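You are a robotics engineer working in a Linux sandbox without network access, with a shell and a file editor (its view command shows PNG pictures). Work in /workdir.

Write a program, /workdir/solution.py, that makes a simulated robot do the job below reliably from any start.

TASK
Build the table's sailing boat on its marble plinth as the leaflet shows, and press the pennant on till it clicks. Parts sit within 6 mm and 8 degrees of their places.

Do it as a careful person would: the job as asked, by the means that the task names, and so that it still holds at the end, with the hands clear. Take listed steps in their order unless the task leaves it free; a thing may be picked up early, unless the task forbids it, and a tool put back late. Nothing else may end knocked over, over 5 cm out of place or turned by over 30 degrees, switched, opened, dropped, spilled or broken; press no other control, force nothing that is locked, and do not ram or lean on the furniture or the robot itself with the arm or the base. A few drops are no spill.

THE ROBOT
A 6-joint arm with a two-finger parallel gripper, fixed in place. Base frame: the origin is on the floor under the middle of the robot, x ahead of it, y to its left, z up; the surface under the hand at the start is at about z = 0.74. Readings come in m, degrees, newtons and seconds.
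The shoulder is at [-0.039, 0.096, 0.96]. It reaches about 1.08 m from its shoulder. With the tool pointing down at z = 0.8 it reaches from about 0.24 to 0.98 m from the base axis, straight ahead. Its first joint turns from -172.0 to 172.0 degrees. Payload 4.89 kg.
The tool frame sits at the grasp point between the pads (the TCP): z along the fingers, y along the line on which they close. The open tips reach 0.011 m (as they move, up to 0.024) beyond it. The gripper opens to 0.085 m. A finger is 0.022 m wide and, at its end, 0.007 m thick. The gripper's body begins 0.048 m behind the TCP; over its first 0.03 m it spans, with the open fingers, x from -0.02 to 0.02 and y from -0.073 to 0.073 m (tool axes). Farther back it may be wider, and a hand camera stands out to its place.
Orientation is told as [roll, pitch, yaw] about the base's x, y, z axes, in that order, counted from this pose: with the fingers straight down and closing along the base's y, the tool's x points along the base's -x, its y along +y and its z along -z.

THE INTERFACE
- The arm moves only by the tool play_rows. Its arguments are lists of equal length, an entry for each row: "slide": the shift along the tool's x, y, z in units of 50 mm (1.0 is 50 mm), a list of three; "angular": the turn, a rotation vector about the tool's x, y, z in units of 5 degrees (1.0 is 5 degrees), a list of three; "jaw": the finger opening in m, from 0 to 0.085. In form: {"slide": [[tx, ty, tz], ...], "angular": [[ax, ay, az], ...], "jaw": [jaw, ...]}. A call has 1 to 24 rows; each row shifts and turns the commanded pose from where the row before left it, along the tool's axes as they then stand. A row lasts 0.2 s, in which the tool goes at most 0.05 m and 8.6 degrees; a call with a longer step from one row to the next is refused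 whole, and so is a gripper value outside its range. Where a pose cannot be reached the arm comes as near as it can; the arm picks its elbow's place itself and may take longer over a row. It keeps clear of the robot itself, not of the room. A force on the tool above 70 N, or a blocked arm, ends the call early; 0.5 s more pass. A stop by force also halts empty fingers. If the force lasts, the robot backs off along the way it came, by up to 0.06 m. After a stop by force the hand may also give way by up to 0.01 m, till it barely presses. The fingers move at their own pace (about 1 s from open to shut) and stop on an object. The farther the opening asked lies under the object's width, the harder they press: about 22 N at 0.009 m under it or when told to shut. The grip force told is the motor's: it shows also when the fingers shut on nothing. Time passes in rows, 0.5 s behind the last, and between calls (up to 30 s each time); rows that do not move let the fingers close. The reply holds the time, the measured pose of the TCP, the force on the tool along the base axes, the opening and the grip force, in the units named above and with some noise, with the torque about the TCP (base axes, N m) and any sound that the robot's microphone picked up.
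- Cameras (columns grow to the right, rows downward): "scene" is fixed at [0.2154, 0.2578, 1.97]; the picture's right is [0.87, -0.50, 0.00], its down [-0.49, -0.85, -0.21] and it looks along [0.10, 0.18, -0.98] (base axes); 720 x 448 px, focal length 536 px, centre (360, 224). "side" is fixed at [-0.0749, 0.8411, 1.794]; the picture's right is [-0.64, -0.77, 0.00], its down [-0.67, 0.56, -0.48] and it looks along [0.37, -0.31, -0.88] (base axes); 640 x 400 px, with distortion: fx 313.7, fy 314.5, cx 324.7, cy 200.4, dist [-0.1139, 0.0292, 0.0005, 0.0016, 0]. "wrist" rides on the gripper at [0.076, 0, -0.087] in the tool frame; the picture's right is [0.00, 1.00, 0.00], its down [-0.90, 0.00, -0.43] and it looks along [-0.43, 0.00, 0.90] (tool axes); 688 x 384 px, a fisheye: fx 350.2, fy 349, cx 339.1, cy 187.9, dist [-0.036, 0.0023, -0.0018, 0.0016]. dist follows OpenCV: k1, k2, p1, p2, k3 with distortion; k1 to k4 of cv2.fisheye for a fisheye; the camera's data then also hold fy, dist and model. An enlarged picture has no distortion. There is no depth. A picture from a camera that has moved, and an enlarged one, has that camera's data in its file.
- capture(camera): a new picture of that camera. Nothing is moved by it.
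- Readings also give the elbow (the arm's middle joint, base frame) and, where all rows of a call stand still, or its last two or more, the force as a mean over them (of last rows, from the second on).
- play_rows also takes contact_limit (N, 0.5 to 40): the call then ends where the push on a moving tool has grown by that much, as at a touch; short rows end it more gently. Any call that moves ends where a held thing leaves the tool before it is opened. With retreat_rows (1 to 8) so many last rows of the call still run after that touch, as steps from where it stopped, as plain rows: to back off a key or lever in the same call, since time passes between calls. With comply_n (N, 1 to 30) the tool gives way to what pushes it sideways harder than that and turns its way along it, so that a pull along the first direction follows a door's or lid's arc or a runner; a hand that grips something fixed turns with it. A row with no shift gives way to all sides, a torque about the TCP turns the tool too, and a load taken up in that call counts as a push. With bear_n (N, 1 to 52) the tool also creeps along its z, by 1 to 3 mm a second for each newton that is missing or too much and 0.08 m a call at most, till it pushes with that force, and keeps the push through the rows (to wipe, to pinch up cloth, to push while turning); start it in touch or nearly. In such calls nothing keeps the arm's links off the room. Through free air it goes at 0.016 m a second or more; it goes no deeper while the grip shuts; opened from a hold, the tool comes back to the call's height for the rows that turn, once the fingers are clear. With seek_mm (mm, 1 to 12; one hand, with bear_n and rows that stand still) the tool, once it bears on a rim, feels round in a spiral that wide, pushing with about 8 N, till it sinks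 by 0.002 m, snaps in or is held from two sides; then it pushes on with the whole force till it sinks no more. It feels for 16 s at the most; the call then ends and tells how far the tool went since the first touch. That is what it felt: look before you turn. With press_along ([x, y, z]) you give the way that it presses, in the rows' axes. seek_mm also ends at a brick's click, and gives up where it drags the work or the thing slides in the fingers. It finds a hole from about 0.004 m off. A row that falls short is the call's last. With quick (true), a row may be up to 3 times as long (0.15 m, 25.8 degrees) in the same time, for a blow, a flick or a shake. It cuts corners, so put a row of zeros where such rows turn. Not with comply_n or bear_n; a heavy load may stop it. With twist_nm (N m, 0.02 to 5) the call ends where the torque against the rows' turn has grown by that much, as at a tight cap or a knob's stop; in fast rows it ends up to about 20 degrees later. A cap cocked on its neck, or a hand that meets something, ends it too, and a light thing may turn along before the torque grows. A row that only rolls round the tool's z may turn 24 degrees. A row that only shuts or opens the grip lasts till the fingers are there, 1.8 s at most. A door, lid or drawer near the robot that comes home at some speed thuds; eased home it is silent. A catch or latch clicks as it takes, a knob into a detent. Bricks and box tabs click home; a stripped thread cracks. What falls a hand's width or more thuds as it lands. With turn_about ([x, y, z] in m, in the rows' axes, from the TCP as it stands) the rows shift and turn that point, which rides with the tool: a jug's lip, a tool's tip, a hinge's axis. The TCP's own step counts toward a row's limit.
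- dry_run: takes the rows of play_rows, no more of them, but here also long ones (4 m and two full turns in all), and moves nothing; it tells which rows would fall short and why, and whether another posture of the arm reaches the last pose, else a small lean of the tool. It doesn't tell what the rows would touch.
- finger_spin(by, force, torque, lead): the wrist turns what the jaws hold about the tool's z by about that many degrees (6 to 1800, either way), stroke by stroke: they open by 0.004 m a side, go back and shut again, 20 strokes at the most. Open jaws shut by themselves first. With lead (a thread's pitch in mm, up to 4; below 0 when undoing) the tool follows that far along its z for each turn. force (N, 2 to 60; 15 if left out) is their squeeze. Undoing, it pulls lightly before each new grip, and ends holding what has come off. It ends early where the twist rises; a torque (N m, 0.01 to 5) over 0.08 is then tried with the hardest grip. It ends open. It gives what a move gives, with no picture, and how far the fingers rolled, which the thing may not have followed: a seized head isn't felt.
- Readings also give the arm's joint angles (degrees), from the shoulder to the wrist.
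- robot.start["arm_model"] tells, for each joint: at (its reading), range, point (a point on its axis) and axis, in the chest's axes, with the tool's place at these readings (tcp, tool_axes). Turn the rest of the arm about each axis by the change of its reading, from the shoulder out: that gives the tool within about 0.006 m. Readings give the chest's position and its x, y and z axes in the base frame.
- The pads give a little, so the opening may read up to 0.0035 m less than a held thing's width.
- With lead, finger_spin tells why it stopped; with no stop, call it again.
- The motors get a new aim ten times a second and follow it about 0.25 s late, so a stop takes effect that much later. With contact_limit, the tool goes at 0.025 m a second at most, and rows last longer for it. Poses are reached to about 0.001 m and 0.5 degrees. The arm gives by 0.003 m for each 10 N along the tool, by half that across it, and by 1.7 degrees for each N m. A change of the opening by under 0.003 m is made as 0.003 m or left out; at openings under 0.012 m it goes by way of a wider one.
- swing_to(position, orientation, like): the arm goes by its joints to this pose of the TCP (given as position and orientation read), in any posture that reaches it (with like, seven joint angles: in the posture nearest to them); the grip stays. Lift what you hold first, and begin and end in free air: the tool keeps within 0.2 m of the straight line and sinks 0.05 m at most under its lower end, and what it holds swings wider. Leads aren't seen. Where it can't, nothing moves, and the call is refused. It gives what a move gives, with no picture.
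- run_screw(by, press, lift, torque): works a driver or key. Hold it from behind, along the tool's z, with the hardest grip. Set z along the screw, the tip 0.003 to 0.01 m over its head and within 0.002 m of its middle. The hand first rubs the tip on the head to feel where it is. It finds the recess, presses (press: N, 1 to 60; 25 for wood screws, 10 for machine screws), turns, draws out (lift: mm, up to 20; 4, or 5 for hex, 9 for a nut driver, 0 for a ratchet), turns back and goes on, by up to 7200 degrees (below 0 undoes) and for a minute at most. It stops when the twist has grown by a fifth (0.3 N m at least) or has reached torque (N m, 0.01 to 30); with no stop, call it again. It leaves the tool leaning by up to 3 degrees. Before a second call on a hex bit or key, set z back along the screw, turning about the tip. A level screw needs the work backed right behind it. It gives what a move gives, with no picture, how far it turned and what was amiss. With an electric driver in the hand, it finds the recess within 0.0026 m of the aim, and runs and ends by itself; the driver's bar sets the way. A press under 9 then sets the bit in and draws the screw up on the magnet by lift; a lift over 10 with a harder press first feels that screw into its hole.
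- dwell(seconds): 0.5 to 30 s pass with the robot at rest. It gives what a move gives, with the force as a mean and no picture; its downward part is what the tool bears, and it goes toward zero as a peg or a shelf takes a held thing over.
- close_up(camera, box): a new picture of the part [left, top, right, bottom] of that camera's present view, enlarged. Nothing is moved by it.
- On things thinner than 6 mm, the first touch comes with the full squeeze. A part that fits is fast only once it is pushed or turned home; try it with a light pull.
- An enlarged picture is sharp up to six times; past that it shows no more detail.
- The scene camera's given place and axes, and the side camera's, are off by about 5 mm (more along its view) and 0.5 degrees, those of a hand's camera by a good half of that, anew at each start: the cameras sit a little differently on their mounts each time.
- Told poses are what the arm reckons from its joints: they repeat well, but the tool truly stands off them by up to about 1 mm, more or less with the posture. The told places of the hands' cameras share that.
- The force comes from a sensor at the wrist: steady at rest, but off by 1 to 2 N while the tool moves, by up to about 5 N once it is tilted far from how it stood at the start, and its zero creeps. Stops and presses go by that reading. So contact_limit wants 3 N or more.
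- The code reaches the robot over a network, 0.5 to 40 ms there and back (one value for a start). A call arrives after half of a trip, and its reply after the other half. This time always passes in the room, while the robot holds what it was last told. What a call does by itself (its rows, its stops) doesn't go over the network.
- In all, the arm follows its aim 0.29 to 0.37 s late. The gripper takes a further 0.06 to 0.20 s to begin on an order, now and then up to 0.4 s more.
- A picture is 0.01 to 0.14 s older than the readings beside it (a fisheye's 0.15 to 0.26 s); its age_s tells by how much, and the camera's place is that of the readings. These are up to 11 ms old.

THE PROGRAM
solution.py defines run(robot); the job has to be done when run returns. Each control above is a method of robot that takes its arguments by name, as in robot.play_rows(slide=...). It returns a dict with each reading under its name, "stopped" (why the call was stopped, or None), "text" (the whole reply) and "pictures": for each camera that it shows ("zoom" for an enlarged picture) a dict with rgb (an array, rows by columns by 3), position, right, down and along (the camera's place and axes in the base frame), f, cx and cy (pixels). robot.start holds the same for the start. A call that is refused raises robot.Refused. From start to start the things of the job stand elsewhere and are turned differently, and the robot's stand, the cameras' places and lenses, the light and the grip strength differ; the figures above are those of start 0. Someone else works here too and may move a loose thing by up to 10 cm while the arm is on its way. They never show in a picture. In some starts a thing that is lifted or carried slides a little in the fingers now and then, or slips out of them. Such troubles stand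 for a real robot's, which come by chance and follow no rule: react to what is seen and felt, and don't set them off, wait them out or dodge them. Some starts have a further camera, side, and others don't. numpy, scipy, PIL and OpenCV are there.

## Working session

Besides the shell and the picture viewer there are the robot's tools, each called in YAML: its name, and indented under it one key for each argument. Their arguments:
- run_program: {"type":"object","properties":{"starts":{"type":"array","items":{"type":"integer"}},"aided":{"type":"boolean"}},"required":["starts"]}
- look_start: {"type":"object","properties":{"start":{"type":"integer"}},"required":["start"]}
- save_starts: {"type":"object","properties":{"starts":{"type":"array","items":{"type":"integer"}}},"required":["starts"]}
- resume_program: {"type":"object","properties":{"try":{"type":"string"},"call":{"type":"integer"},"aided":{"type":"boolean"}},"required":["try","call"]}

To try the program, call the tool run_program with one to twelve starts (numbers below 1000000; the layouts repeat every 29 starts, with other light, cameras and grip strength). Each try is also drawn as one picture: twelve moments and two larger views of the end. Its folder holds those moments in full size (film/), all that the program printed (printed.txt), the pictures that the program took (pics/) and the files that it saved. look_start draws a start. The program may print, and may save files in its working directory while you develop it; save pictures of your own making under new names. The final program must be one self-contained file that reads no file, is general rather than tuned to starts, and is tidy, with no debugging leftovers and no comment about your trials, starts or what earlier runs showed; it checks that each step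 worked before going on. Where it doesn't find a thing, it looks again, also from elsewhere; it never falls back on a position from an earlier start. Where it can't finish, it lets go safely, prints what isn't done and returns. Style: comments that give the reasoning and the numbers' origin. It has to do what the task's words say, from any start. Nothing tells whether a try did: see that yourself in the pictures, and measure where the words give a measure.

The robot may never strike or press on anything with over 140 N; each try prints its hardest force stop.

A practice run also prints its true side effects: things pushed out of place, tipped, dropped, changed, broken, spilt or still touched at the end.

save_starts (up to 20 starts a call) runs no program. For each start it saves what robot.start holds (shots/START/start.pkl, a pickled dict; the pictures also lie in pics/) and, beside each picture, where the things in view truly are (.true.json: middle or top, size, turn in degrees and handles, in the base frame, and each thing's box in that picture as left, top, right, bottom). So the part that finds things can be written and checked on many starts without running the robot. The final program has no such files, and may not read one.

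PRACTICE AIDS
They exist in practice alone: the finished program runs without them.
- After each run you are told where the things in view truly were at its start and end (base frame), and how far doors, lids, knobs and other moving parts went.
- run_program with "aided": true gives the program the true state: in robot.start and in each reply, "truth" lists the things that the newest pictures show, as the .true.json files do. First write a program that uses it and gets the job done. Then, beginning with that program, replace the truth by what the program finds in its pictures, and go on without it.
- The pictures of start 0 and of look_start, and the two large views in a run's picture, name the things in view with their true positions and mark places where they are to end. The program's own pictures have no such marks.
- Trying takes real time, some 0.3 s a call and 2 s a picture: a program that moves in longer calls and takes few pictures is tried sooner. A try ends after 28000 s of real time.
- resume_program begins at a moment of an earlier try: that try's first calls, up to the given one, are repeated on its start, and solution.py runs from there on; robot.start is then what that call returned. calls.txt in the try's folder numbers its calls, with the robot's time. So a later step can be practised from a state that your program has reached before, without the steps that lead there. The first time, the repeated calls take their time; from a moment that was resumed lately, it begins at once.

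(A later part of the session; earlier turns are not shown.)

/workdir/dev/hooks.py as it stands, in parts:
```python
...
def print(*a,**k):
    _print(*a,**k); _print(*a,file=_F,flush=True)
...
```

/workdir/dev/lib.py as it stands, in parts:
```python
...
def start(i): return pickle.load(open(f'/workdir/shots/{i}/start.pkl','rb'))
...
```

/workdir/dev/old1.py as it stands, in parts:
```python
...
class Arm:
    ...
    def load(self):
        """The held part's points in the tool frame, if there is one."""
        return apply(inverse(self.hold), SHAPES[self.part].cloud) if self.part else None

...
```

View /workdir/runs/052_start27/film.png

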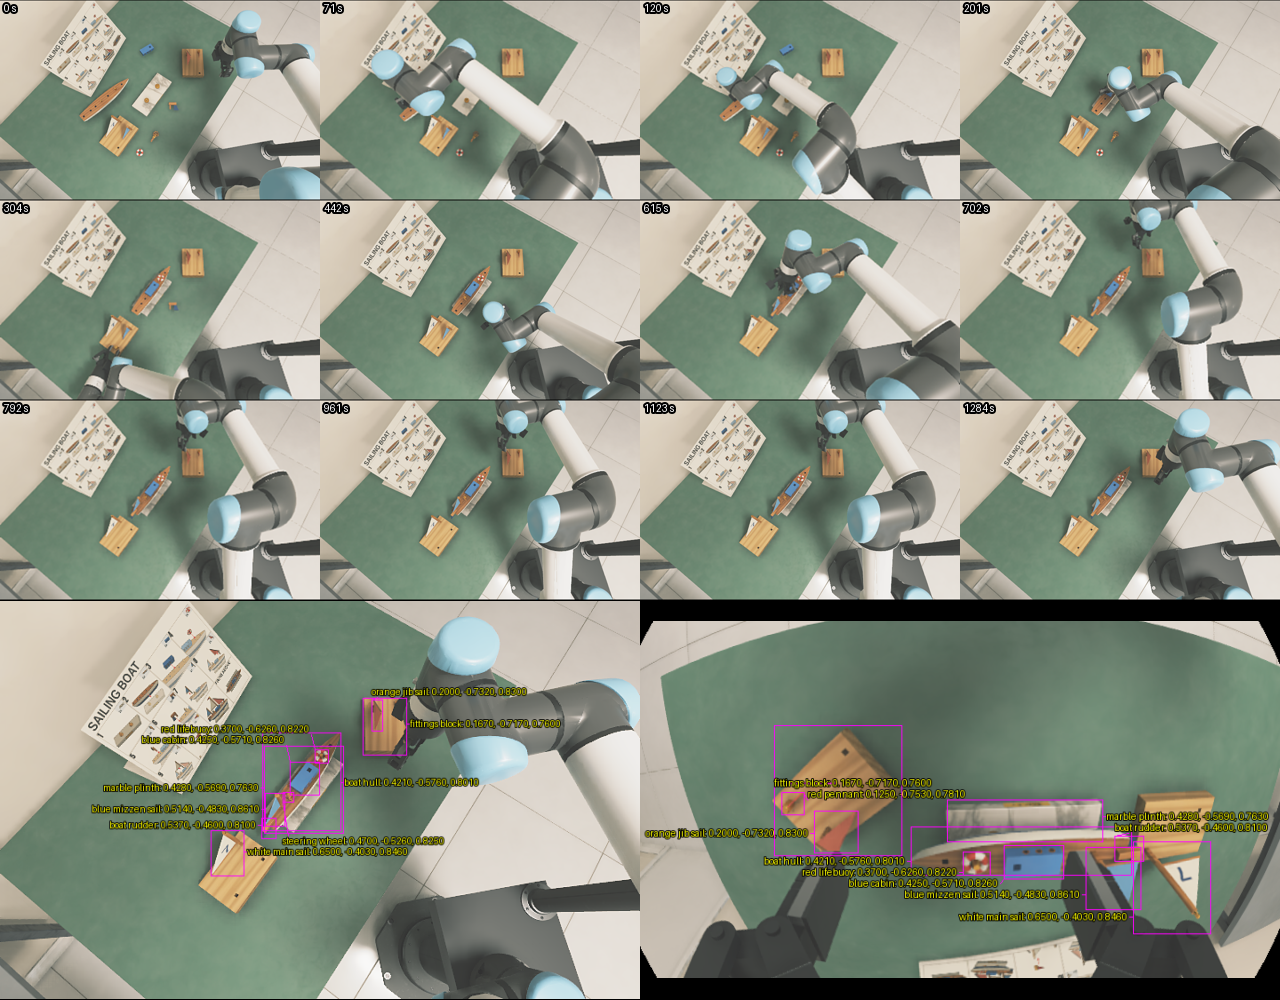

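```bash
cd /workdir; cat src/65_holds.py
```

```text
# --------------------------------------------------------------------------- choosing holds

ALONG, ACROSS = (1, 0, 0), (0, 1, 0)


def round_pinches(middle, axis, angles, width, cost=0.0):
    """Pinches on something round, turned about its axis from the one across the boat."""
    return [(middle, turn(axis, angle)[:3, 1], width, cost + abs(angle) / 150) for angle in angles]


def mast_pinches(z, cost=0.0):
    return round_pinches((0, 0, z), "z", (0, -15, 15, -35, 35), 11, cost)


def neck_pinches(*heights):
    """Pinches on a square tenon, near either of its sides: these reach a sail that lies flat."""
    return [((0, y, z), ALONG, 8, 1) for y in (-2.5, 2.5) for z in heights]


def flag_pinch(yaw):
    """A pinch from the flag's tip to the far side of the pennant's cap."""
    closing = turn("z", yaw)[:3, 0]
    return (0, 0, 11.5) - 16.5 * closing, closing, 48, 1


# Where a part can be pinched: the middle between the pads (mm), the line on which they close,
# the width there (mm), and a cost that puts the firmest pinches first. The dear ones serve to
# fetch a part out of a tight spot, or to stand it up again if it has fallen.
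PINCHES = {
    # The hull's last pinches, from gunwale to bilge, turn it from keel up onto its side.
    "hull": [((x, 0, -7), ACROSS, 58, abs(x) / 40) for x in (0, -20, 20)]
    + [((-10, y, -23), UP, 46, 1) for y in (-7, 7)]
    + [((-10, 5.6 * side, -23), (0, 0.713 * side, 0.701), 65.6, 1) for side in (-1, 1)],
    "cabin": [((x, 0, 12), ACROSS, 36, abs(x + 23) / 60) for x in (-23, -45, 0)]
    + [((-23, 0, 10), ALONG, 78, 1), ((-23, 0, 10), UP, 20, 1)],
    "lifebuoy": [((0, 0, 5.3), turn("z", yaw)[:3, 1], 36, 0) for yaw in range(0, 180, 15)],
    # The wheel rolls off single spokes, so each pad takes two.
    "wheel": round_pinches((-8, 0, 23.5), "x", (-22.5, 22.5, -67.5, 67.5), 32.3, 0.2)
    + [((-1.9, 0, 21), ALONG, 15.8, 0), ((0, 0, -12), ACROSS, 8, 1), ((-4, 0, 9.2), UP, 62.5, 2)]
    + [((1.5, 0, z), ACROSS, 12, 0.5) for z in (6, 22)],
    "rudder": [((-13, 0, 7.3), ALONG, 42, 0.1), ((-13, 0, 7.3), UP, 15.4, 1)]
    + [((x, 0, 7.3), ACROSS, 12, 0) for x in (-13, 0)],
    "mizzen": mast_pinches(102) + mast_pinches(85, 0.1) + neck_pinches(9, 13),
    "jib": [((0, 0, 22), ACROSS, 8, 0), ((-22, 0, 75), ACROSS, 4.2, 1)] + neck_pinches(10, 14),
    "main sail": mast_pinches(157) + mast_pinches(135, 0.1) + neck_pinches(20, 28),
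    "pennant": round_pinches((0, 0, 11), "z", (0, -15, 15, -35, 35), 15)
    + [flag_pinch(-9), flag_pinch(9), ((0, 0, 11), UP, 22, 1)],
}
APPROACH = 0.05       # the hand comes in along its own axis over this distance
BACK = pose((0, 0, -APPROACH))
SHOVE = 0.05          # how far a part is pushed when no hold reaches it
EXTRA_LEG = 2.0       # the cost of setting a part down and taking it anew


@lru_cache(maxsize=None)
def all_holds(name):
    """Every pinch at every lean and depth: tool poses in the part's frame, widths and costs."""
    tools, widths, costs = [], [], []
    for middle, closing, width, cost in PINCHES[name]:
        tip = finger_reach(width / 1000)
        for lean, flip in product(range(0, 360, 10), (0, 180)):
            frame = pose(np.array(middle) / 1000) @ tipping(ACROSS, closing)
            frame = frame @ turn("y", lean) @ turn("z", flip)
            for aside, depth in product((0, -4, 4, -7, 7), (2, 4, 7, 11, 15)):
                tools.append(frame @ pose((aside / 1000, 0, depth / 1000 - tip)))
                widths.append(width / 1000)
                costs.append(cost + 1.5 / depth + 1.5 / (11 - abs(aside)))     # off the pad's edges
    return np.array(tools), np.array(widths), np.array(costs)


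def openings(width):
    """The usual opening round a part, and a narrow one. Under 0.012 m the jaws make a detour."""
    return [min(OPEN, max(width + 2 * side, 0.014)) for side in (0.006, 0.003)]


@lru_cache(maxsize=None)
def fits_in_hand(name, index):
    """Whether both pads and nothing else meet the part, in the hold and on the way into it."""
    tools, widths, _ = all_holds(name)
    back, width = inverse(tools[index]), widths[index]
    points = apply(back, SHAPES[name].cloud)
    if hand_gap(points, width + 0.003) < 0.0009 or any(
            hand_gap(points + (0, 0, way), openings(width)[1]) < 0.002 for way in (0.015, 0.03)):
        return False
    # A pad that lands 1.5 mm off must not press on a sail either: that would jam the tenon.
    x, y, z = apply(back, SHAPES[name].fine_cloud).T
    inside = np.minimum(0.011 - np.abs(x), 0.019 - np.abs(z - finger_reach(width) + 0.019))
    if np.any(np.abs(np.abs(y[inside > -0.0015]) - width / 2 - 0.01) < 0.0095):
        return False
    gripped = y[(inside > 0.0015) & (np.abs(y) < width / 2 + 0.001)]
    return len(gripped) > 0 and np.ptp(gripped) > width - 0.0025


def tenon_in_sight(name, hold, width):
    """The share of the tenon's tip that the hand's camera sees in a hold."""
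    tip = box((-4, 4), (-4, 4), (1.5 - TENON,)) / 1000
    bodies = [(SHAPES[name], np.eye(4)), (hand_shape(round(width * 1000)), hold)]
    return in_sight(apply(hold, CAMERA[:3, 3]), tip, bodies)


def pushed(points, spot, shift):
    """Where the points of a thing on the table are, at five stages of a push on one spot.

    Friction resists turning about as inertia would, so the thing turns as in a blow.
    """
    stages, step = [], shift / 5
    for _ in range(5):
        arms = (points - points.mean(0))[:, :2]
        x, y, _ = spot - points.mean(0)
        swing = (x * step[1] - y * step[0]) / (np.sum(arms ** 2) / len(arms) + x ** 2 + y ** 2)
        points = apply(pose(spot + step) @ turn("z", np.degrees(swing)), points - spot)
        spot = spot + step
        stages.append(points)
    return stages


def rolled(points):
    """The moves, 5 degrees apart, of a thing that rolls a quarter turn along x."""
    move = np.eye(4)
    for _ in range(18):
        yield move
        now = apply(move, points)
        foot = now[np.argmin(now[:, 2] - 0.04 * now[:, 0])]       # the lowest point in mid-step
        move = pose(foot) @ turn("y", 5) @ pose(-foot) @ move


class Planner:
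    """Finds the hold, and if need be the stops on the way, that bring a part to its seat."""

    def __init__(self, world, name, failed=()):
        self.world, self.name = world, name
        self.tools, self.widths, self.costs = all_holds(name)
        for hold in failed:       # holds like one that has failed are tried last
            alike = np.linalg.norm(self.tools[:, :3] - hold[:3], axis=1) < (0.4, 0.4, 0.4, 0.012)
            self.costs = self.costs + 0.8 * alike.all(1)
        self.room = Room(world.bodies([name]))
        self.rough_costs, self.visits = {}, {}

    def support(self, berth):
        """The height of the flat that the part stands on; a masthead has none."""
        place = self.world.place_of(berth)
        if berth.carrier == "main sail":
            return TABLE
        if self.name in WITH_TENON and berth.entry:
            return place[2, 3]
        return apply(place, SHAPES[self.name].corners)[:, 2].min()

    def tip_height(self, berth, holds, width):
        """How far the fingertips stay above that flat, in one hold or in many."""
        heights = box_heights(self.world.place_of(berth) @ holds, width)
        return heights[..., :TIP_BOXES].min(-1) - self.support(berth)

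    def drop(self, berth):
        """How far short of its seat a part may be let go: once a tenon is well in, it slides on."""
        if self.capsized(self.world.place_of(berth)):     # a finger is under the hull's bilge then
            return 0.004
        return 0.008 if self.name in WITH_TENON and berth.entry else 0.0

    def rough(self, berth, drop=0.0):
        """For all holds at a berth: a cost for the lean, and for the fingertips' want of room."""
        if (berth, drop) not in self.rough_costs:
            tools = self.world.place_of(berth) @ self.tools
            lean = np.degrees(np.arccos(np.clip(-tools[:, 2, 2], -1, 1)))
            height = np.zeros(len(tools))
            for width in np.unique(self.widths):
                same = self.widths == width
                height[same] = np.where(box_heights(tools[same], width).min(1) < TABLE - drop, -1,
                                        self.tip_height(berth, self.tools[same], width))
            cost = 0.5 * (lean / 45) ** 2 + (lean > 63) + np.where(
                height > 0.0014, (0.0008 / np.maximum(height, 1e-4)) ** 2, 1.5 - height / 0.005)
            possible = (lean < 82) & (height > 0.0014 - drop)
            self.rough_costs[berth, drop] = np.where(possible, cost, np.inf)
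        return self.rough_costs[berth, drop]

    def visit(self, berth, hold, width):
        """The least gap as the hand comes to a berth and leaves it, and the opening to use."""
        tool = self.world.place_of(berth) @ hold
        backed = [joints_for(tool @ pose((0, 0, -back))) for back in (0, 0.015, 0.03, APPROACH)]
        raised = [joints_for(shifted(tool, k * (berth.entry + 0.02) * UP)) for k in (0.5, 1)]
        if any(joints is None for joints in backed + raised):
            return -1.0, None
        if np.ptp([joints[5] for joints in backed + raised]) > 90:      # the wrist would unwind
            return -1.0, None
        support = self.support(berth)

        def least(postures, jaw):
            return min(self.room.gap(joints, jaw, support=support) for joints in postures)

        carried = least(raised, width)
        if carried < 0.001:
            return carried, None
        wide, narrow = openings(width)
        gap = min(carried, least(backed, wide))
        if gap < 0.004:
            other = min(carried, least(backed, narrow))
            if other > gap + 0.001:
                return other, narrow
        return gap, wide

    def tightness(self, berth, index):
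        """A cost for the gaps that a hold leaves at a berth."""
        if (berth, index) not in self.visits:
            gap, _ = self.visit(berth, self.tools[index], self.widths[index])
            self.visits[berth, index] = 0.5 * (0.005 / gap) ** 2 if gap > 0.0018 else np.inf
        return self.visits[berth, index]

    def leg(self, source, target, bound=np.inf):
        """The cheapest hold that serves at both berths, as (cost, index), if it beats the bound."""
        rough = self.costs + self.rough(source) + self.rough(target, self.drop(target))
        best = bound, None
        for index in np.argsort(rough):
            cost = rough[index]
            if cost >= best[0] - 0.1:         # a gain this small is not worth looking for
                break
            if not fits_in_hand(self.name, index):
                continue
            if self.name in WITH_TENON and target.entry:
                seen = tenon_in_sight(self.name, self.tools[index], self.widths[index])
                cost += 3 * max(0, 0.5 - seen)
            for berth in (target, source):
                if cost < best[0]:
                    cost += self.tightness(berth, index)
            if cost < best[0]:
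                best = cost, index
        return best

    def fallback(self, hold, width):
        """The best berth that a part can be put in with the hold that the hand has on it now."""
        for berths in (STEPS[self.name], self.holes(), self.table_berths()):
            usable = [berth for berth in berths if self.serves(berth, hold, width)]
            if usable:
                return max(usable, key=lambda berth: -(self.world.place_of(berth) @ hold)[2, 2])
        return None

    def serves(self, berth, hold, width):
        """Whether a hold will do at a berth; a part may fall 2 mm."""
        return (self.tip_height(berth, hold, width) > -0.002 - self.drop(berth)
                and self.visit(berth, hold, width)[0] > 0.001)

    def takes_part(self, berth):
        """Whether the part has room at a berth; the rudder's blade has to hang beside the block."""
        cloud = SHAPES[self.name].cloud
        hanging = apply(berth.offset, cloud[(cloud[:, 2] < -0.002) & (cloud[:, 0] < -0.006)])
        over_block = np.all(np.abs(hanging[:, :2]) < SHAPES[berth.carrier].high[:2] + 0.002, axis=1)
        standing = apply(self.world.place_of(berth), cloud[cloud[:, 2] > 0.006])
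        return not over_block.any() and self.room.tree.query(standing)[0].min() > 0.004

    def holes(self):
        """The places on the blocks where the part can be set down for a while."""
        return ([berth for berth in spare_berths(self.name) if self.takes_part(berth)]
                + (PENNANT_PROPS if self.name == "pennant" else []))

    def table_berths(self):
        """The ways in which the part can be laid down on a free spot."""
        spot = pose(self.world.free_spot(self.name))
        return [Berth(None, spot @ turn("z", yaw) @ rest)
                for rest in RESTS[self.name] for yaw in range(0, 360, 45)]

    def route(self, source, goals):
        """The first leg of the best way from a berth to any goal: (hold, berth), or None."""
        if self.capsized(source.offset):      # it needs a spot with room to be rolled over
            goals = [berth for berth in self.table_berths() if self.roll(berth.offset)]
        reached = {goal: 0.0 for goal in goals}       # berths, and the cost from each one on
        best, stops = (np.inf, None, None), None
        for _ in range(4):
            for berth, onward in sorted(reached.items(), key=itemgetter(1)):
                cost, index = self.leg(source, berth, best[0] - onward)
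                if index is not None:
                    best = cost + onward, index, berth
            if not reached or best[0] < min(reached.values()) + EXTRA_LEG + 1.5:
                break
            stops = self.holes() + self.table_berths() if stops is None else stops
            further = {}
            for stop in stops:
                extra = EXTRA_LEG + (0 if stop.carrier else 1)      # a hole holds it more surely
                least = best[0] - extra - 0.5
                for berth, onward in reached.items():
                    cost, index = self.leg(stop, berth, least - onward)
                    if index is not None:
                        least = cost + onward
                        further[stop] = least + extra
            reached, stops = further, [stop for stop in stops if stop not in further]
        return None if best[1] is None else best[1:]

    def pushes(self):
        """The pushes that take a loose part to more open table: (cost, start and heading) pairs."""
        points = apply(self.world.places[self.name], SHAPES[self.name].cloud)
        flat = points[:, 2].min()
        points = some(points[points[:, 2] > flat + 0.003], 300)
        for yaw in range(0, 360, 20):
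            frame = pose((*points.mean(0)[:2], flat + 0.003)) @ turn("z", yaw)
            ahead, aside, _ = apply(inverse(frame), points).T
            for lane in np.arange(aside.min() + 0.005, aside.max(), 0.012):
                tip = frame @ pose((ahead[np.abs(aside - lane) < 0.011].min(), lane, 0))
                stages = pushed(points, tip[:3, 3], SHOVE * tip[:3, 0])
                gaps = self.room.tree.query(stages, distance_upper_bound=0.08)[0]
                if np.min(gaps[1:]) > 0.002 and self.world.on_cloth(stages[-1].mean(0)) > 0.05:
                    yield abs(lane) / 10 - np.minimum(gaps[-1], 0.08).mean(), tip

    def shove(self, earlier):
        """How to push a loose part out of its corner, unlike some earlier pushes."""
        way = np.outer(np.arange(0, SHOVE, 0.004), ALONG)
        return self.best_push(self.world.places[self.name], self.pushes(), way, earlier)

    def capsized(self, place):
        """Beyond 45 degrees, no hold on the hull serves both where it lies and on the plinth."""
        return self.name == "hull" and place[2, 2] < 0.7

    def roll(self, place):
        """How to roll a hull from its side onto its keel by a push near its top; None if it cannot.

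        The pads would jam if they had to slide on it, so the tips go the way of the spot they meet.
        """
        if not self.capsized(place) or place[2, 2] < -0.5:        # keel up, it sheds the fingers
            return None
        across = unit(np.cross(UP, place[:3, 0]))
        ahead = across * (-1 if across @ place[:3, 2] > 0 else 1)
        lane = pose(place[:3, 3], np.c_[ahead, np.cross(UP, ahead), UP])      # between the pegs
        points = apply(inverse(lane) @ place, SHAPES["hull"].cloud)
        top = points[(points[:, 2] > points[:, 2].max() - 0.012) & (np.abs(points[:, 1]) < 0.011)]
        if len(top) == 0:
            return None
        spot, moves = np.array([top[:, 0].min(), 0, top[:, 2].min()]), list(rolled(points))
        swept = np.array([apply(lane @ move, some(points, 300)) for move in moves[3::4]])
        if (self.room.tree.query(swept)[0].min() < 0.004
                or self.world.on_cloth(swept[-1].mean(0)) < 0.06):
            return None
        # From its side it tips after 50 degrees. Rising a little too fast does no harm.
        way = np.array([apply(move, spot) - spot for move in moves[:13]]) * (1, 1, 1.2)
        return self.best_push(place, [(0, lane @ pose(spot))], way)

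    def best_push(self, place, pushes, way, earlier=()):
        """The tool poses for the best of some pushes with shut fingers; or None.

        `way` tells how the tips are to go on from their first touch, with x ahead and z up.
        """
        whole = Room([*self.world.bodies([self.name]), (SHAPES[self.name], place)])
        support = self.support(Berth(None, place))
        # A run-up of 8 mm; the tips touch with a side that is 9 mm off their middle.
        way = np.vstack([np.outer((-0.008, -0.004), ALONG), way]) - (0.009, 0, 0)
        attitudes = list(product((0, -30, 30, -55, 55), (0, -25, 25, -50), range(0, 360, 90)))
        options = []
        for cost, tip in pushes:
            shifts = way @ tip[:3, :3].T
            for roll, lean, spin in attitudes:
                tool = tip @ turn("x", 180 + roll) @ turn("y", lean) @ turn("z", spin)
                tool = tool @ pose((0, 0, -finger_reach(0)))
                tool = shifted(tool, (tip[2, 3] - box_heights(tool, 0).min()) * UP)
                tried = sum(np.linalg.norm((tool - other)[:3, 3] + shifts[0]) < 0.02
                            for other in earlier)
                options.append((cost + (abs(roll) + abs(lean)) / 6000 + 0.03 * tried,
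                                (tool, shifts)))

        def blocked(option):
            tools = [shifted(option[0], shift) for shift in option[1]]
            checks = [(whole, tools[0] @ pose((0, 0, -back))) for back in (0, 0.02, APPROACH)]
            checks += [(self.room, tool) for tool in (*tools[:2:-4], tools[-4] @ BACK)]
            free = all((joints := joints_for(one)) is not None
                       and room.gap(joints, 0, support=support) > 0.002 for room, one in checks)
            return 0 if free else np.inf

        best = cheapest(options, blocked)
        return best and [shifted(best[0], shift) for shift in best[1]]
```

```bash
cd /workdir; cat src/32_arm_model.py src/50_room.py src/55_arm.py
```

```text
# The arm's sizes, from the axes and points in robot.start["arm_model"].
SHOULDER = np.array([0.06, 0.0, 0.96])
UPPER_ARM, FOREARM, WRIST_OUT, WRIST_ON, WRIST_TO_TCP = 0.425, 0.392, 0.134, 0.1, 0.2421
# The hand's camera in the tool frame, as the task gives it; the columns are right, down, along.
CAMERA = pose((0.076, 0, -0.087)) @ turn("y", -25.5) @ turn("z", 90)
LINK_RADII = np.array([0.085, 0.07, 0.075, 0.055, 0.06, 0.06, 0.044])     # read off pictures
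LINK_BALLS = (3, 10, 3, 12, 6, 5, 9)
CAP = 0.04        # the wrist's three motor housings stand out backward from their joints
# The joints' ranges with a reserve. The elbow and the wrist also keep away from their stretched
# postures, in which a short row would need a long swing. The first two joints are limited by
# the robot's body behind the shoulder, whose extent was mapped with dry_run.
JOINT_LOW = np.array([-88, -30, 14, -50, 25, -171])
JOINT_HIGH = np.array([118, 105, 155, 255, 146, 171])


def joints_for(tool):
    """The six joint angles for a pose of the TCP, in the elbow-up posture; None if out of reach."""
    along = tool[:3, 2]
    wrist = tool[:3, 3] - WRIST_TO_TCP * along - SHOULDER
    out = np.hypot(wrist[0], wrist[1])
    if out < WRIST_OUT + 0.05:
        return None
    base = np.arctan2(wrist[1], wrist[0]) - np.arcsin(WRIST_OUT / out)
    ahead = np.array([np.cos(base), np.sin(base), 0.0])
    sideways = np.arcsin(np.clip(along[0] * ahead[1] - along[1] * ahead[0], -1, 1))
    pitch = np.arctan2(-along @ ahead, -along[2])
    reach = wrist @ ahead - WRIST_ON * np.cos(pitch)
    rise = wrist[2] + WRIST_ON * np.sin(pitch)
    cosine = (reach ** 2 + rise ** 2 - UPPER_ARM ** 2 - FOREARM ** 2) / (2 * UPPER_ARM * FOREARM)
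    if abs(cosine) > 1:
        return None
    elbow = np.arccos(cosine)
    lift = np.arctan2(reach, rise) - np.arctan2(np.sin(elbow), UPPER_ARM / FOREARM + cosine)
    rest = np.sin(pitch) * UP - np.cos(pitch) * ahead
    roll = np.arctan2(-tool[:3, 1] @ rest, tool[:3, 0] @ rest)
    joints = np.degrees([base, lift, elbow, lift + elbow - pitch, np.pi / 2 + sideways, roll])
    if joints[0] > 108 + 3.6 * joints[1]:     # turned left and leaning back, the arm meets the body
        return None
    return joints if np.all((joints >= JOINT_LOW) & (joints <= JOINT_HIGH)) else None


def posture(joints):
    """The pose of the TCP, and the two ends of each link's middle line, from shoulder to hand."""
    base, lift, elbow, bend, swivel, roll = np.radians(joints)
    ahead = np.array([np.cos(base), np.sin(base), 0.0])
    left = np.array([-ahead[1], ahead[0], 0.0])
    pitch = lift + elbow - bend
    onward = np.cos(pitch) * ahead - np.sin(pitch) * UP
    down = -np.cos(pitch) * UP - np.sin(pitch) * ahead
    along = down * np.sin(swivel) + left * np.cos(swivel)
    across = left * np.sin(swivel) - down * np.cos(swivel)
    axes = np.array([np.sin(roll) * across - np.cos(roll) * onward,
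                     np.cos(roll) * across + np.sin(roll) * onward, along]).T
    knee = SHOULDER + UPPER_ARM * (np.sin(lift) * ahead + np.cos(lift) * UP)
    cuff = knee + FOREARM * (np.sin(lift + elbow) * ahead + np.cos(lift + elbow) * UP)
    wrist = cuff + WRIST_OUT * left + WRIST_ON * onward
    out = WRIST_OUT * left
    links = np.array([(SHOULDER, SHOULDER + out), (SHOULDER + out, knee + out), (knee + out, knee),
                      (knee, cuff), (cuff - CAP * left, cuff + out),
                      (cuff + out - CAP * onward, wrist),
                      (wrist - CAP * along, wrist + 0.135 * along)])
    return pose(wrist + WRIST_TO_TCP * along, axes), links


def arm_balls(links):
    """The arm as balls along its links: their middles and radii, from shoulder to hand."""
    link = np.repeat(np.arange(len(LINK_BALLS)), LINK_BALLS)
    share = np.concatenate([np.linspace(0, 1, count) for count in LINK_BALLS])[:, None]
    return links[link, 0] * (1 - share) + links[link, 1] * share, LINK_RADII[link]


TIP_BOXES = 3         # the first boxes below make up the fingertip, which is known exactly
BOX_DOUBT = np.array([0, 0, 0, 1, 2, 2, 3, 3, 3]) / 1000


@lru_cache(maxsize=None)
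def hand_boxes(jaw_mm):
    """Boxes round the hand in the tool frame: their middles and half sizes, for the side y > 0."""
    half, tip = jaw_mm / 2, finger_reach(jaw_mm / 1000) * 1000
    spans = np.array([
        [(-11, 11), (half, half + 7.5), (tip - 38, tip)],           # the pad
        [(-8, 8), (half, half + 11), (tip - 38, tip - 7)],          # its backing, in two steps
        [(-8, 8), (half, half + 16), (tip - 38, tip - 15)],
        [(-14, 14), (half, half + 24), (tip - 52, tip - 28)],       # the knuckles
        [(-20, 20), (min(half, half / 2 + 6), half + 31), (tip - 72, tip - 38)],
        [(-20, 20), (-64, 64), (-102, -48)],                        # the palm and the links
        [(60, 104), (-17, 17), (-122, -77)],                        # the camera
        [(30, 75), (-8, 8), (-146, -100)],                          # its bracket
        [(-58, -30), (-18, 18), (-137, -83)],                       # the box at the back
    ], float) / 1000
    return spans.mean(2), np.ptp(spans, axis=2) / 2


# --------------------------------------------------------------------------- keeping clear

FAR = 0.04        # gaps wider than this need not be known


def hand_gap(points, jaw, not_for_tips=None):
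    """How near points, given in the tool frame, come to the hand."""
    middles, halves = (array.astype(np.float32) for array in hand_boxes(round(jaw * 1000)))
    x, y, z = points.T
    near = ((z < 0.024 + FAR) & (z > -0.15 - FAR) & (np.abs(x - 0.023) < 0.081 + FAR)
            & (np.abs(y) < 0.074 + FAR))
    points = points[near]
    points[:, 1] = np.abs(points[:, 1])
    outside = np.maximum(np.abs(points[:, None] - middles) - halves, 0)
    squares = np.einsum("pbk,pbk->pb", outside, outside)
    if not_for_tips is not None:
        squares[not_for_tips[near], :TIP_BOXES] = 1
    return float((np.sqrt(squares.min(0, initial=1)) - BOX_DOUBT).min())


def box_heights(tools, jaw):
    """The height of the lowest corner of each of the hand's boxes, for one or many tool poses."""
    middles, halves = hand_boxes(round(jaw * 1000))
    up = tools[..., 2, :3].copy()
    up[..., 1] = -np.abs(up[..., 1])
    return tools[..., 2, 3:] + up @ middles.T - np.abs(up) @ halves.T - BOX_DOUBT


class Room:
    """The free space above a floor and round some bodies, for an arm with a given hand."""

    def __init__(self, bodies, floor=TABLE):
        points = np.vstack([np.zeros(3), *[apply(place, shape.cloud) for shape, place in bodies]])
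        self.points, self.floor = points.astype(np.float32), floor
        self.tree = cKDTree(points, balanced_tree=False, compact_nodes=False)

    def gap(self, joints, jaw, load=None, support=None):
        """The least gap left by the arm, the hand, and a load given as points in the tool frame.

        The fingertips have to come very near to what a part stands on. If the height of that
        support is given, it is for the caller to keep them above it.
        """
        tool, links = posture(joints)
        balls, radii = arm_balls(links)
        frame = tool.astype(np.float32)
        gaps = [FAR, hand_gap((self.points - frame[:3, 3]) @ frame[:3, :3], jaw,
                              support and self.points[:, 2] < support + 0.001)]
        away = np.minimum(self.tree.query(balls, distance_upper_bound=0.11)[0], balls[:, 2] - TABLE)
        gaps.append((away - radii).min())
        # The camera stands out far enough to meet the forearm.
        lens = apply(tool, CAMERA[:3, 3])
        gaps.append(np.linalg.norm(balls[:sum(LINK_BALLS[:5])] - lens, axis=1).min() - 0.08)
        gaps.append(box_heights(tool, jaw)[TIP_BOXES if support else 0:].min() - self.floor)
        if load is not None:
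            points = apply(tool, load)
            gaps += [self.tree.query(points, distance_upper_bound=FAR)[0].min() - 0.001,
                     points[:, 2].min() - self.floor]
        return min(gaps)

    def finger_gap(self, joints, first, second):
        """The least gap while empty fingers go from one opening to another."""
        return min(self.gap(joints, jaw) for jaw in np.linspace(first, second, 5))

    def path(self, start, goal, jaw, load=None):
        """Tool poses, a row apart, that lead from one posture to another; or None."""
        rows = self.plain_path(start, goal, jaw, load)
        if rows is None:
            out, back = (self.way_out(joints, jaw, load) for joints in (start, goal))
            if out and back:
                middle = self.plain_path(joints_for(out[-1]), joints_for(back[-1]), jaw, load)
                rows = middle and out + middle + back[::-1]
        return rows

    def way_out(self, joints, jaw, load):
        """Tool poses that lead from under or between things into the open; None if there is no way.

        The search spreads where there is most room, in steps too short to jump over anything.
        """
        tool, gap = posture(joints)[0], self.gap(joints, jaw, load)
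        least = min(gap - 0.0005, 0.001)
        trails, queue = {(0, 0, 0): [tool]}, [(0.0, gap, (0, 0, 0))]
        while queue and len(trails) < 5000:
            _, gap, cell = heappop(queue)
            if gap > 0.02:
                return trails[cell]
            for step in (*np.eye(3, dtype=int), *-np.eye(3, dtype=int)):
                near = tuple(cell + step)
                if near not in trails:
                    trails[near] = trails[cell] + [shifted(tool, 0.004 * np.array(near))]
                    joints = joints_for(trails[near][-1])
                    if joints is not None and (gap := self.gap(joints, jaw, load)) > least:
                        onward = np.linalg.norm(near) + near[2]       # outward and upward first
                        heappush(queue, (-gap - 0.0001 * onward, gap, near))
        return None

    def plain_path(self, start, goal, jaw, load):
        """A way that is straight in the joints, if need be between postures right above its ends.

        Near an end it may be as tight as the end itself is.
        """
        ends = [(posture(joints)[0], self.gap(joints, jaw, load)) for joints in (start, goal)]
        lever = 0.12 if load is None else max(0.12, np.linalg.norm(load, axis=1).max())

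        def apart(first, second):
            shift, swing = difference(first, second)
            return shift + np.radians(swing) * lever

        @lru_cache(maxsize=None)
        def leg(first, second, straight, margin):
            corners, change = (posture(first)[0], posture(second)[0]), np.subtract(second, first)

            def pose_at(share):
                return between(*corners, share) if straight else posture(first + change * share)[0]

            rows, share, tool, joints = [], 0.0, corners[0], first
            while share < 1 and first != second:
                gap = self.gap(joints, jaw, load)
                funnels = [own - 0.001 + min(0.08, 8 * margin) * apart(tool, end)
                           for end, own in ends]
                if gap < min(margin, *funnels):
                    return None
                # Rows are shorter where it is tight, and within their 0.05 m and 8.6 degrees.
                probe, stride = pose_at(share + 0.01), 2.2 * max(gap, 0.002) ** 1.15
                shift, swing = difference(tool, probe)
                pace = max(shift / 0.043, swing / 7.5, apart(tool, probe) / stride)
                share = min(1.0, share + 0.01 / max(pace, 1e-6))
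                tool = pose_at(share)
                joints = joints_for(tool) if straight else first + change * share
                if joints is None:
                    return None
                rows.append(tool)
            return rows + rows[-1:]       # a rest keeps the corner sharp

        ways = [[(tuple(first), tuple(second), straight) for first, second, straight
                 in ((start, out, True), (out, back, False), (back, goal, True))]
                for out, back in product(lifted(start), lifted(goal))]
        ways.sort(key=lambda way: sum(travel(first, second) for first, second, _ in way))
        for margin, way in product((0.025, 0.012, 0.005), ways):
            if all(leg(*one, margin) is not None for one in (way[-1], *way)):
                return [row for one in way for row in leg(*one, margin)][:-1] or [ends[1][0]]
        return None


def travel(first, second):
    """Roughly how many metres the hand goes from one posture to another."""
    levers = 0.6, 0.6, 0.45, 0.25, 0.25, 0.12       # about how far the hand is from each joint
    return float(np.linalg.norm(np.radians(np.subtract(second, first)) * levers))


def lifted(joints):
    """A posture, and others above it or behind its tool, drawn in where they are out of reach."""
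    tool = posture(joints)[0]
    upright = pose(tool[:3, 3]) @ tipping(tool[:3, 2], -UP) @ pose(rotation=tool[:3, :3])
    inward = unit((SHOULDER - tool[:3, 3]) * (1, 1, 0))
    wanted = [shifted(tool, height * UP) for height in (0.04, 0.09, 0.16, 0.25)]
    wanted += [tool @ pose((0, 0, -0.08)), shifted(tool, 0.1 * inward + 0.04 * UP)]
    wanted += [shifted(upright, height * UP) for height in (0.15, 0.3)]
    found = [joints]
    for one in wanted:
        options = (joints_for(shifted(one, inward * way)) for way in np.arange(0, 0.4, 0.03))
        found += islice((option for option in options if option is not None), 1)
    return found


# --------------------------------------------------------------------------- driving the arm

OPEN = 0.085
EMPTY = 0.0012        # a smaller opening holds nothing: the thinnest piece of the kit has 2 mm


class Trouble(Exception):
    """A step did not work out; whoever catches this looks again and tries anew."""


class Hopeless(Exception):
    """There is nothing left to try."""


class Arm:
    """Turns poses into rows. Rows add up on the commanded pose, so `aim` keeps track of that."""

    def __init__(self, robot):
        self.robot = robot
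        self.reply = robot.start
        self.aim = self.tool
        self.jaw = min(self.width, OPEN)
        self.still = True
        self.clicked = False
        self.part = None          # the name of the part that it holds
        self.hold = None          # the tool's pose in that part's frame

    @property
    def tool(self):
        """The measured pose of the TCP."""
        rotation = Rotation.from_euler("xyz", self.reply["orientation"], degrees=True).as_matrix()
        return pose(self.reply["position"], rotation * (-1, 1, -1))

    @property
    def joints(self):
        return np.delete(self.reply["joint angles"], 2)       # the third reading is no joint

    @property
    def width(self):
        return max(0.0, self.reply["grip_width"])

    @property
    def held_place(self):
        return self.tool @ inverse(self.hold)

    @property
    def load(self):
        """The held part's points in the tool frame, if there is one."""
        return apply(inverse(self.hold), SHAPES[self.part].cloud) if self.part else None

    def carried(self, tool):
        """The held part as a body, with the tool at the given pose."""
        return [(SHAPES[self.part], tool @ inverse(self.hold))] if self.part else []

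    def check_held(self):
        if self.part and (self.width < EMPTY or "left the tool" in self.reply["text"]):
            name, self.part = self.part, None
            raise Trouble(f"the {name} has slipped out of the fingers")

    def note(self, reply):
        self.reply = reply
        self.clicked |= "snap" in reply["text"] or "click" in reply["text"]

    def play(self, poses, **options):
        """Goes through the poses, a row each. Returns why it stopped early, or None."""
        rows = []
        for last, one in zip([self.aim, *poses], poses):        # a row takes 0.05 m and 8.6 degrees
            shift, swing = difference(last, one)
            count = int(max(shift / 0.049, swing / 8.4)) + 1
            rows += [between(last, one, (k + 1) / count) for k in range(count)]
        for begin in range(0, len(rows), 24):
            chunk = [self.aim, *rows[begin:begin + 24]]
            steps = np.array([as_step(inverse(a) @ b) for a, b in zip(chunk, chunk[1:])])
            self.note(self.robot.play_rows(slide=(steps[:, :3] / 0.05).tolist(),
                                           angular=(np.degrees(steps[:, 3:]) / 5).tolist(),
                                           jaw=[float(self.jaw)] * len(steps), **options))
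            self.aim, self.still = chunk[-1], False
            fell_short = "out of reach" in self.reply["text"]
            if stopped := self.reply["stopped"] or (fell_short and "fell short"):
                # A touch leaves the commanded turn as it was; other stops take the measured one.
                touch = "on the row's line" in stopped and not np.any(np.abs(steps[:, 3:]) > 1e-4)
                self.aim = pose(self.tool[:3, 3], (self.aim if touch else self.tool)[:3, :3])
                return stopped
        return None

    def straight(self, target, row=0.02, **options):
        """Goes straight to a commanded pose, in rows of at most the given length."""
        shift, swing = difference(self.aim, target)
        count = int(max(shift / row, swing / min(7.0, row * 500))) + 1
        poses = [between(self.aim, target, (k + 1) / count) for k in range(count)]
        return self.play(poses, **options)

    def slide(self, shift, row=0.02, **options):
        return self.straight(shifted(self.aim, shift), row, **options)

    def reach(self, target, row=0.01, within=0.0003, point=(0, 0, 0)):
        """Brings the measured pose to the target, making up for the play in the joints.

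        Turns are only reached to 0.5 degrees, which is 1.7 mm at the main mast's foot. So what
        is left of them is made up for by a shift, at the point of the tool frame that matters.
        """
        self.straight(target, row)
        spot = pose(point)
        for _ in range(4):
            error = as_step(inverse(self.tool @ spot) @ target @ spot)
            error[3:] *= np.degrees(np.linalg.norm(error[3:])) > 0.6
            if np.linalg.norm(error[:3]) < within and not error[3:].any():
                break
            self.straight(self.aim @ spot @ nudge(0.9 * error) @ inverse(spot), row)

    def go(self, room, target, opening=OPEN):
        """Goes to a pose by a free way.

        A way that is free for open fingers need not be free for shut ones, so empty fingers take
        their new opening at rest, at the end that has more room.
        """
        goal, change = joints_for(target), not self.part and opening != self.jaw
        if goal is None:
            raise Trouble("a pose is out of reach")
        if change and (room.finger_gap(self.joints, self.width, opening)
                       > room.finger_gap(goal, self.width, opening)):
            self.grip(opening)
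        # `aim` drifts off the true commanded pose. A measured turn is good to 0.5 degrees only,
        # so it counts half.
        self.aim = pose(self.tool[:3, 3], between(self.aim, self.tool, 0.5)[:3, :3])
        rows = room.path(self.joints, goal, self.width, self.load)
        if not rows:
            raise Trouble("there is no free way for the arm")
        stopped = self.play(rows)
        self.check_held()
        if stopped:
            raise Trouble(f"the arm {stopped}")
        if change and opening != self.jaw:
            self.grip(opening)

    def grip(self, opening):
        self.jaw = float(np.clip(opening, 0, OPEN))
        self.play([self.aim])

    def rest(self):
        """Lets the arm come to rest, since a picture is up to 0.26 s older than its readings."""
        if not self.still:
            self.feel()

    def feel(self):
        """The force on the tool at rest. Its zero depends on the tilt, so only changes count."""
        self.note(self.robot.dwell(seconds=0.5))
        self.still = True
        return np.array(self.reply["mean force"])
```

```bash
cd /workdir; ls dev; ls runs | head -40; grep -l "dry_run" -r dev src_016 runs/00*/ 2>/dev/null | head
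```

```text
b1.pkl
b2.pkl
b2.py
b3.py
b4.pkl
b4.py
bundle.py
corp.py
corpus.pk
e1.py
e2.py
e3.py
e4.py
e40.py
ed.py
exp1.py
exp2.py
exp3.py
flip.py
hooks.py
lib.py
log.txt
meas.py
mv.py
old1.py
p.py
params.py
pl.py
qd.py
rests.py
rs.py
show.py
solution_final_a.py
t1.py
t10.py
t11.py
t12.py
t13.py
t14.py
t2.py
t3.py
t4.py
t5.py
t6.py
t7.py
t8.py
t9.py
worlds.pkl
x0.py
002_start0
003_start0
004_start0
005_start0
006_start0
007_start0
008_start0
009_start0
010_start0
011_start0
012_start0
013_start0
014_start0
015_start0
016_start0
016_start1
017_start0
017_start1
018_start2
018_start3
018_start4
018_start5
019_start10
019_start3
019_start6
019_start7
019_start8
019_start9
020_start10
020_start11
020_start12
020_start13
020_start3
020_start9
021_start0
021_start1
021_start11
021_start14
021_start15
021_start3
dev/solution_final_a.py
dev/old1.py
src_016/32_arm_model.py
runs/003_start0/calls.txt
runs/003_start0/solution.py
```

```bash
cd /workdir; ls runs/052_start27 | head; head -5 runs/052_start27/calls.txt | cut -c1-300; ls shots; tail -3 runs/052_start27/calls.txt | cut -c1-300
```

```text
calls.txt
film
film.png
pics
printed.txt
solution.py
1 1.7 s play_rows
2 2.7 s dwell
3 2.7 s capture
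4 13.4 s play_rows
5 14.4 s dwell
0
1
10
11
12
13
14
15
16
17
18
19
2
3
4
5
6
7
8
9
600 1281.8 s dwell
601 1281.8 s close_up
602 1284.0 s play_rows
```

save_starts:
  starts: [27,56,85,114]

```text
shots/27: start.pkl, pics/000_scene.true.json, pics/000_wrist.true.json, pics/000_side.true.json
shots/56: start.pkl, pics/000_scene.true.json, pics/000_wrist.true.json, pics/000_side.true.json
shots/85: start.pkl, pics/000_scene.true.json, pics/000_wrist.true.json, pics/000_side.true.json
shots/114: start.pkl, pics/000_scene.true.json, pics/000_wrist.true.json, pics/000_side.true.json
```

```bash
cd /workdir; python - <<'E'
import pickle,json
for s in (0,27,56,85,114):
    d=pickle.load(open(f'shots/{s}/start.pkl','rb'))
    print(s,d['position'],d['orientation'],d['joint angles'],d.get('elbow'),d.get('chest position'),d.get('chest axes'))
    if s in(0,27): print(d['arm_model'])
    t=json.load(open(f'shots/{s}/pics/000_scene.true.json'))
    print([(x.get('name'),x.get('middle')) for x in (t if isinstance(t,list) else t.get('things',t))])
E
for r in runs/0[01]*_start0; do grep -c dry_run $r/calls.txt | tr '\n' ' '; echo $r; done; grep -l dry_run runs/*/calls.txt; grep -n "dry_run" -B8 -A12 dev/old1.py | head -120
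```

```text
0 [0.2682, 0.409, 1.0085] [0.0, 0.0, 0.0] [46.1, -4.0, 0.0, 113.9, 109.9, 90.0, 46.0] [0.034, -0.0162, 1.3839] [-0.0001, -0.0001, 0.9599] [[1.0, 0.0, 0.0], [0.0, 1.0, 0.0], [0.0, 0.0, 1.0]]
{'at': [46.07, -3.99, 0.0, 113.88, 109.87, 90.01, 46.02], 'range': [[-170.0, 170.0], [-95.0, 112.0], [0.0, 0.0], [2.0, 164.0], [-66.0, 273.0], [-170.0, 170.0], [-175.0, 175.0]], 'point': [[0.06, 0.0, 0.0], [-0.0394, 0.0957, 0.0], [-0.0394, 0.0957, 0.0], [0.0344, -0.0164, 0.424], [0.2902, 0.249, 0.2906], [0.1987, 0.3371, 0.2906], [0.2681, 0.4091, 0.1906]], 'axis': [[0.0, 0.0, 1.0], [-0.7202, 0.6938, 0.0], [0.0, 0.0, 0.0], [-0.7202, 0.6938, 0.0], [0.7202, -0.6938, 0.0], [-0.6938, -0.7202, 0.0004], [-0.0001, -0.0005, -1.0]], 'slides': [False, False, False, False, False, False, False], 'tcp': [0.2681, 0.409, 0.0485], 'tool_axes': [[-1.0, -0.0009, 0.0001], [-0.0009, 1.0, -0.0005], [-0.0001, -0.0005, -1.0]]}
[('boat hull', None), ('blue cabin', None), ('red lifebuoy', None), ('steering wheel', None), ('boat rudder', None), ('blue mizzen sail', None), ('orange jib sail', None), ('white main sail', None), ('red pennant', None), ('sail block', None), ('marble plinth', None)]
27 [0.1195, -0.5673, 0.9926] [0.0, 0.0, 0.0] [-97.6, 12.1, 0.0, 99.0, 111.0, 90.0, -97.6] [0.055, -0.089, 1.3759] [0.0001, 0.0001, 0.9601] [[1.0, -0.0002, 0.0], [0.0002, 1.0, 0.0], [0.0, 0.0, 1.0]]
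{'at': [-97.59, 12.06, 0.0, 98.99, 111.0, 89.99, -97.58], 'range': [[-170.0, 170.0], [-95.0, 112.0], [0.0, 0.0], [2.0, 164.0], [-66.0, 273.0], [-170.0, 170.0], [-175.0, 175.0]], 'point': [[0.06, 0.0, 0.0], [0.1968, -0.0182, 0.0], [0.1968, -0.0182, 0.0], [0.0552, -0.0889, 0.4156], [0.0069, -0.4516, 0.2748], [0.1328, -0.4684, 0.2748], [0.1196, -0.5674, 0.1748]], 'axis': [[0.0, 0.0, 1.0], [0.9912, -0.1321, 0.0], [0.0, 0.0, 0.0], [0.9912, -0.1321, 0.0], [-0.9912, 0.1321, 0.0], [0.1321, 0.9912, 0.0008], [0.0002, 0.0008, -1.0]], 'slides': [False, False, False, False, False, False, False], 'tcp': [0.1196, -0.5673, 0.0327], 'tool_axes': [[-1.0, 0.0002, -0.0002], [0.0002, 1.0, 0.0008], [0.0002, 0.0008, -1.0]]}
[('boat hull', None), ('blue cabin', None), ('red lifebuoy', None), ('steering wheel', None), ('boat rudder', None), ('blue mizzen sail', None), ('orange jib sail', None), ('white main sail', None), ('red pennant', None), ('fittings block', None), ('marble plinth', None)]
56 [0.6071, -0.1856, 1.0712] [0.0, 0.0, 0.0] [-32.2, 10.2, 0.0, 89.4, 99.6, 90.0, -32.2] [0.1268, -0.034, 1.378] [0.0, -0.0001, 0.96] [[1.0, -0.0002, 0.0], [0.0002, 1.0, 0.0], [0.0, 0.0, 1.0]]
[('boat hull', None), ('blue cabin', None), ('red lifebuoy', None), ('steering wheel', None), ('boat rudder', None), ('blue mizzen sail', None), ('orange jib sail', None), ('white main sail', None), ('red pennant', None), ('sail block', None)]
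85 [0.3366, -0.3079, 0.9914] [0.0, 0.0, 0.0] [-67.0, -9.8, 0.0, 121.5, 111.7, 90.0, -67.0] [0.0381, 0.069, 1.379] [-0.0, 0.0001, 0.9599] [[1.0, -0.0002, 0.0], [0.0002, 1.0, 0.0], [0.0, 0.0, 1.0]]
[('boat hull', None), ('blue cabin', None), ('red lifebuoy', None), ('steering wheel', None), ('boat rudder', None), ('blue mizzen sail', None), ('orange jib sail', None), ('white main sail', None), ('red pennant', None), ('marble plinth', None), ('sail block', None)]
114 [0.0342, -0.561, 0.9856] [0.0, 0.0, -0.1] [-106.4, 11.2, 0.0, 101.2, 112.4, 90.0, -106.4] [0.043, -0.0809, 1.3769] [0.0001, 0.0, 0.9597] [[1.0, -0.0002, 0.0], [0.0002, 1.0, 0.0], [0.0, 0.0, 1.0]]
[('boat hull', None), ('blue cabin', None), ('red lifebuoy', None), ('steering wheel', None), ('boat rudder', None), ('blue mizzen sail', None), ('orange jib sail', None), ('white main sail', None), ('red pennant', None), ('fittings block', None)]
0 runs/002_start0
1 runs/003_start0
0 runs/004_start0
0 runs/005_start0
0 runs/006_start0
0 runs/007_start0
0 runs/008_start0
0 runs/009_start0
0 runs/010_start0
24 runs/011_start0
400 runs/012_start0
0 runs/013_start0
0 runs/014_start0
0 runs/015_start0
0 runs/016_start0
0 runs/017_start0
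runs/003_start0/calls.txt
runs/011_start0/calls.txt
runs/012_start0/calls.txt
383-UPPER_ARM, FOREARM, WRIST_OUT, WRIST_ON, WRIST_TO_TCP = 0.425, 0.392, 0.134, 0.1, 0.2421
384-# The hand's camera in the tool frame, as the task gives it; the columns are right, down, along.
385-CAMERA = pose((0.076, 0, -0.087)) @ turn("y", -25.5) @ turn("z", 90)
386-LINK_RADII = np.array([0.085, 0.07, 0.075, 0.055, 0.06, 0.06, 0.044])     # read off pictures
387-LINK_BALLS = (3, 10, 3, 12, 6, 5, 9)
388-CAP = 0.04        # the wrist's three motor housings stand out backward from their joints
389-# The joints' ranges with a reserve. The elbow and the wrist also keep away from their stretched
390-# postures, in which a short row would need a long swing. The first two joints are limited by
391:# the robot's body behind the shoulder, whose extent was mapped with dry_run.
392-JOINT_LOW = np.array([-88, -30, 14, -50, 25, -171])
393-JOINT_HIGH = np.array([118, 105, 155, 255, 146, 171])
394-
395-
396-def joints_for(tool):
397-    """The six joint angles for a pose of the TCP, in the elbow-up posture; None if out of reach."""
398-    along = tool[:3, 2]
399-    wrist = tool[:3, 3] - WRIST_TO_TCP * along - SHOULDER
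400-    out = np.hypot(wrist[0], wrist[1])
401-    if out < WRIST_OUT + 0.05:
402-        return None
403-    base = np.arctan2(wrist[1], wrist[0]) - np.arcsin(WRIST_OUT / out)
```

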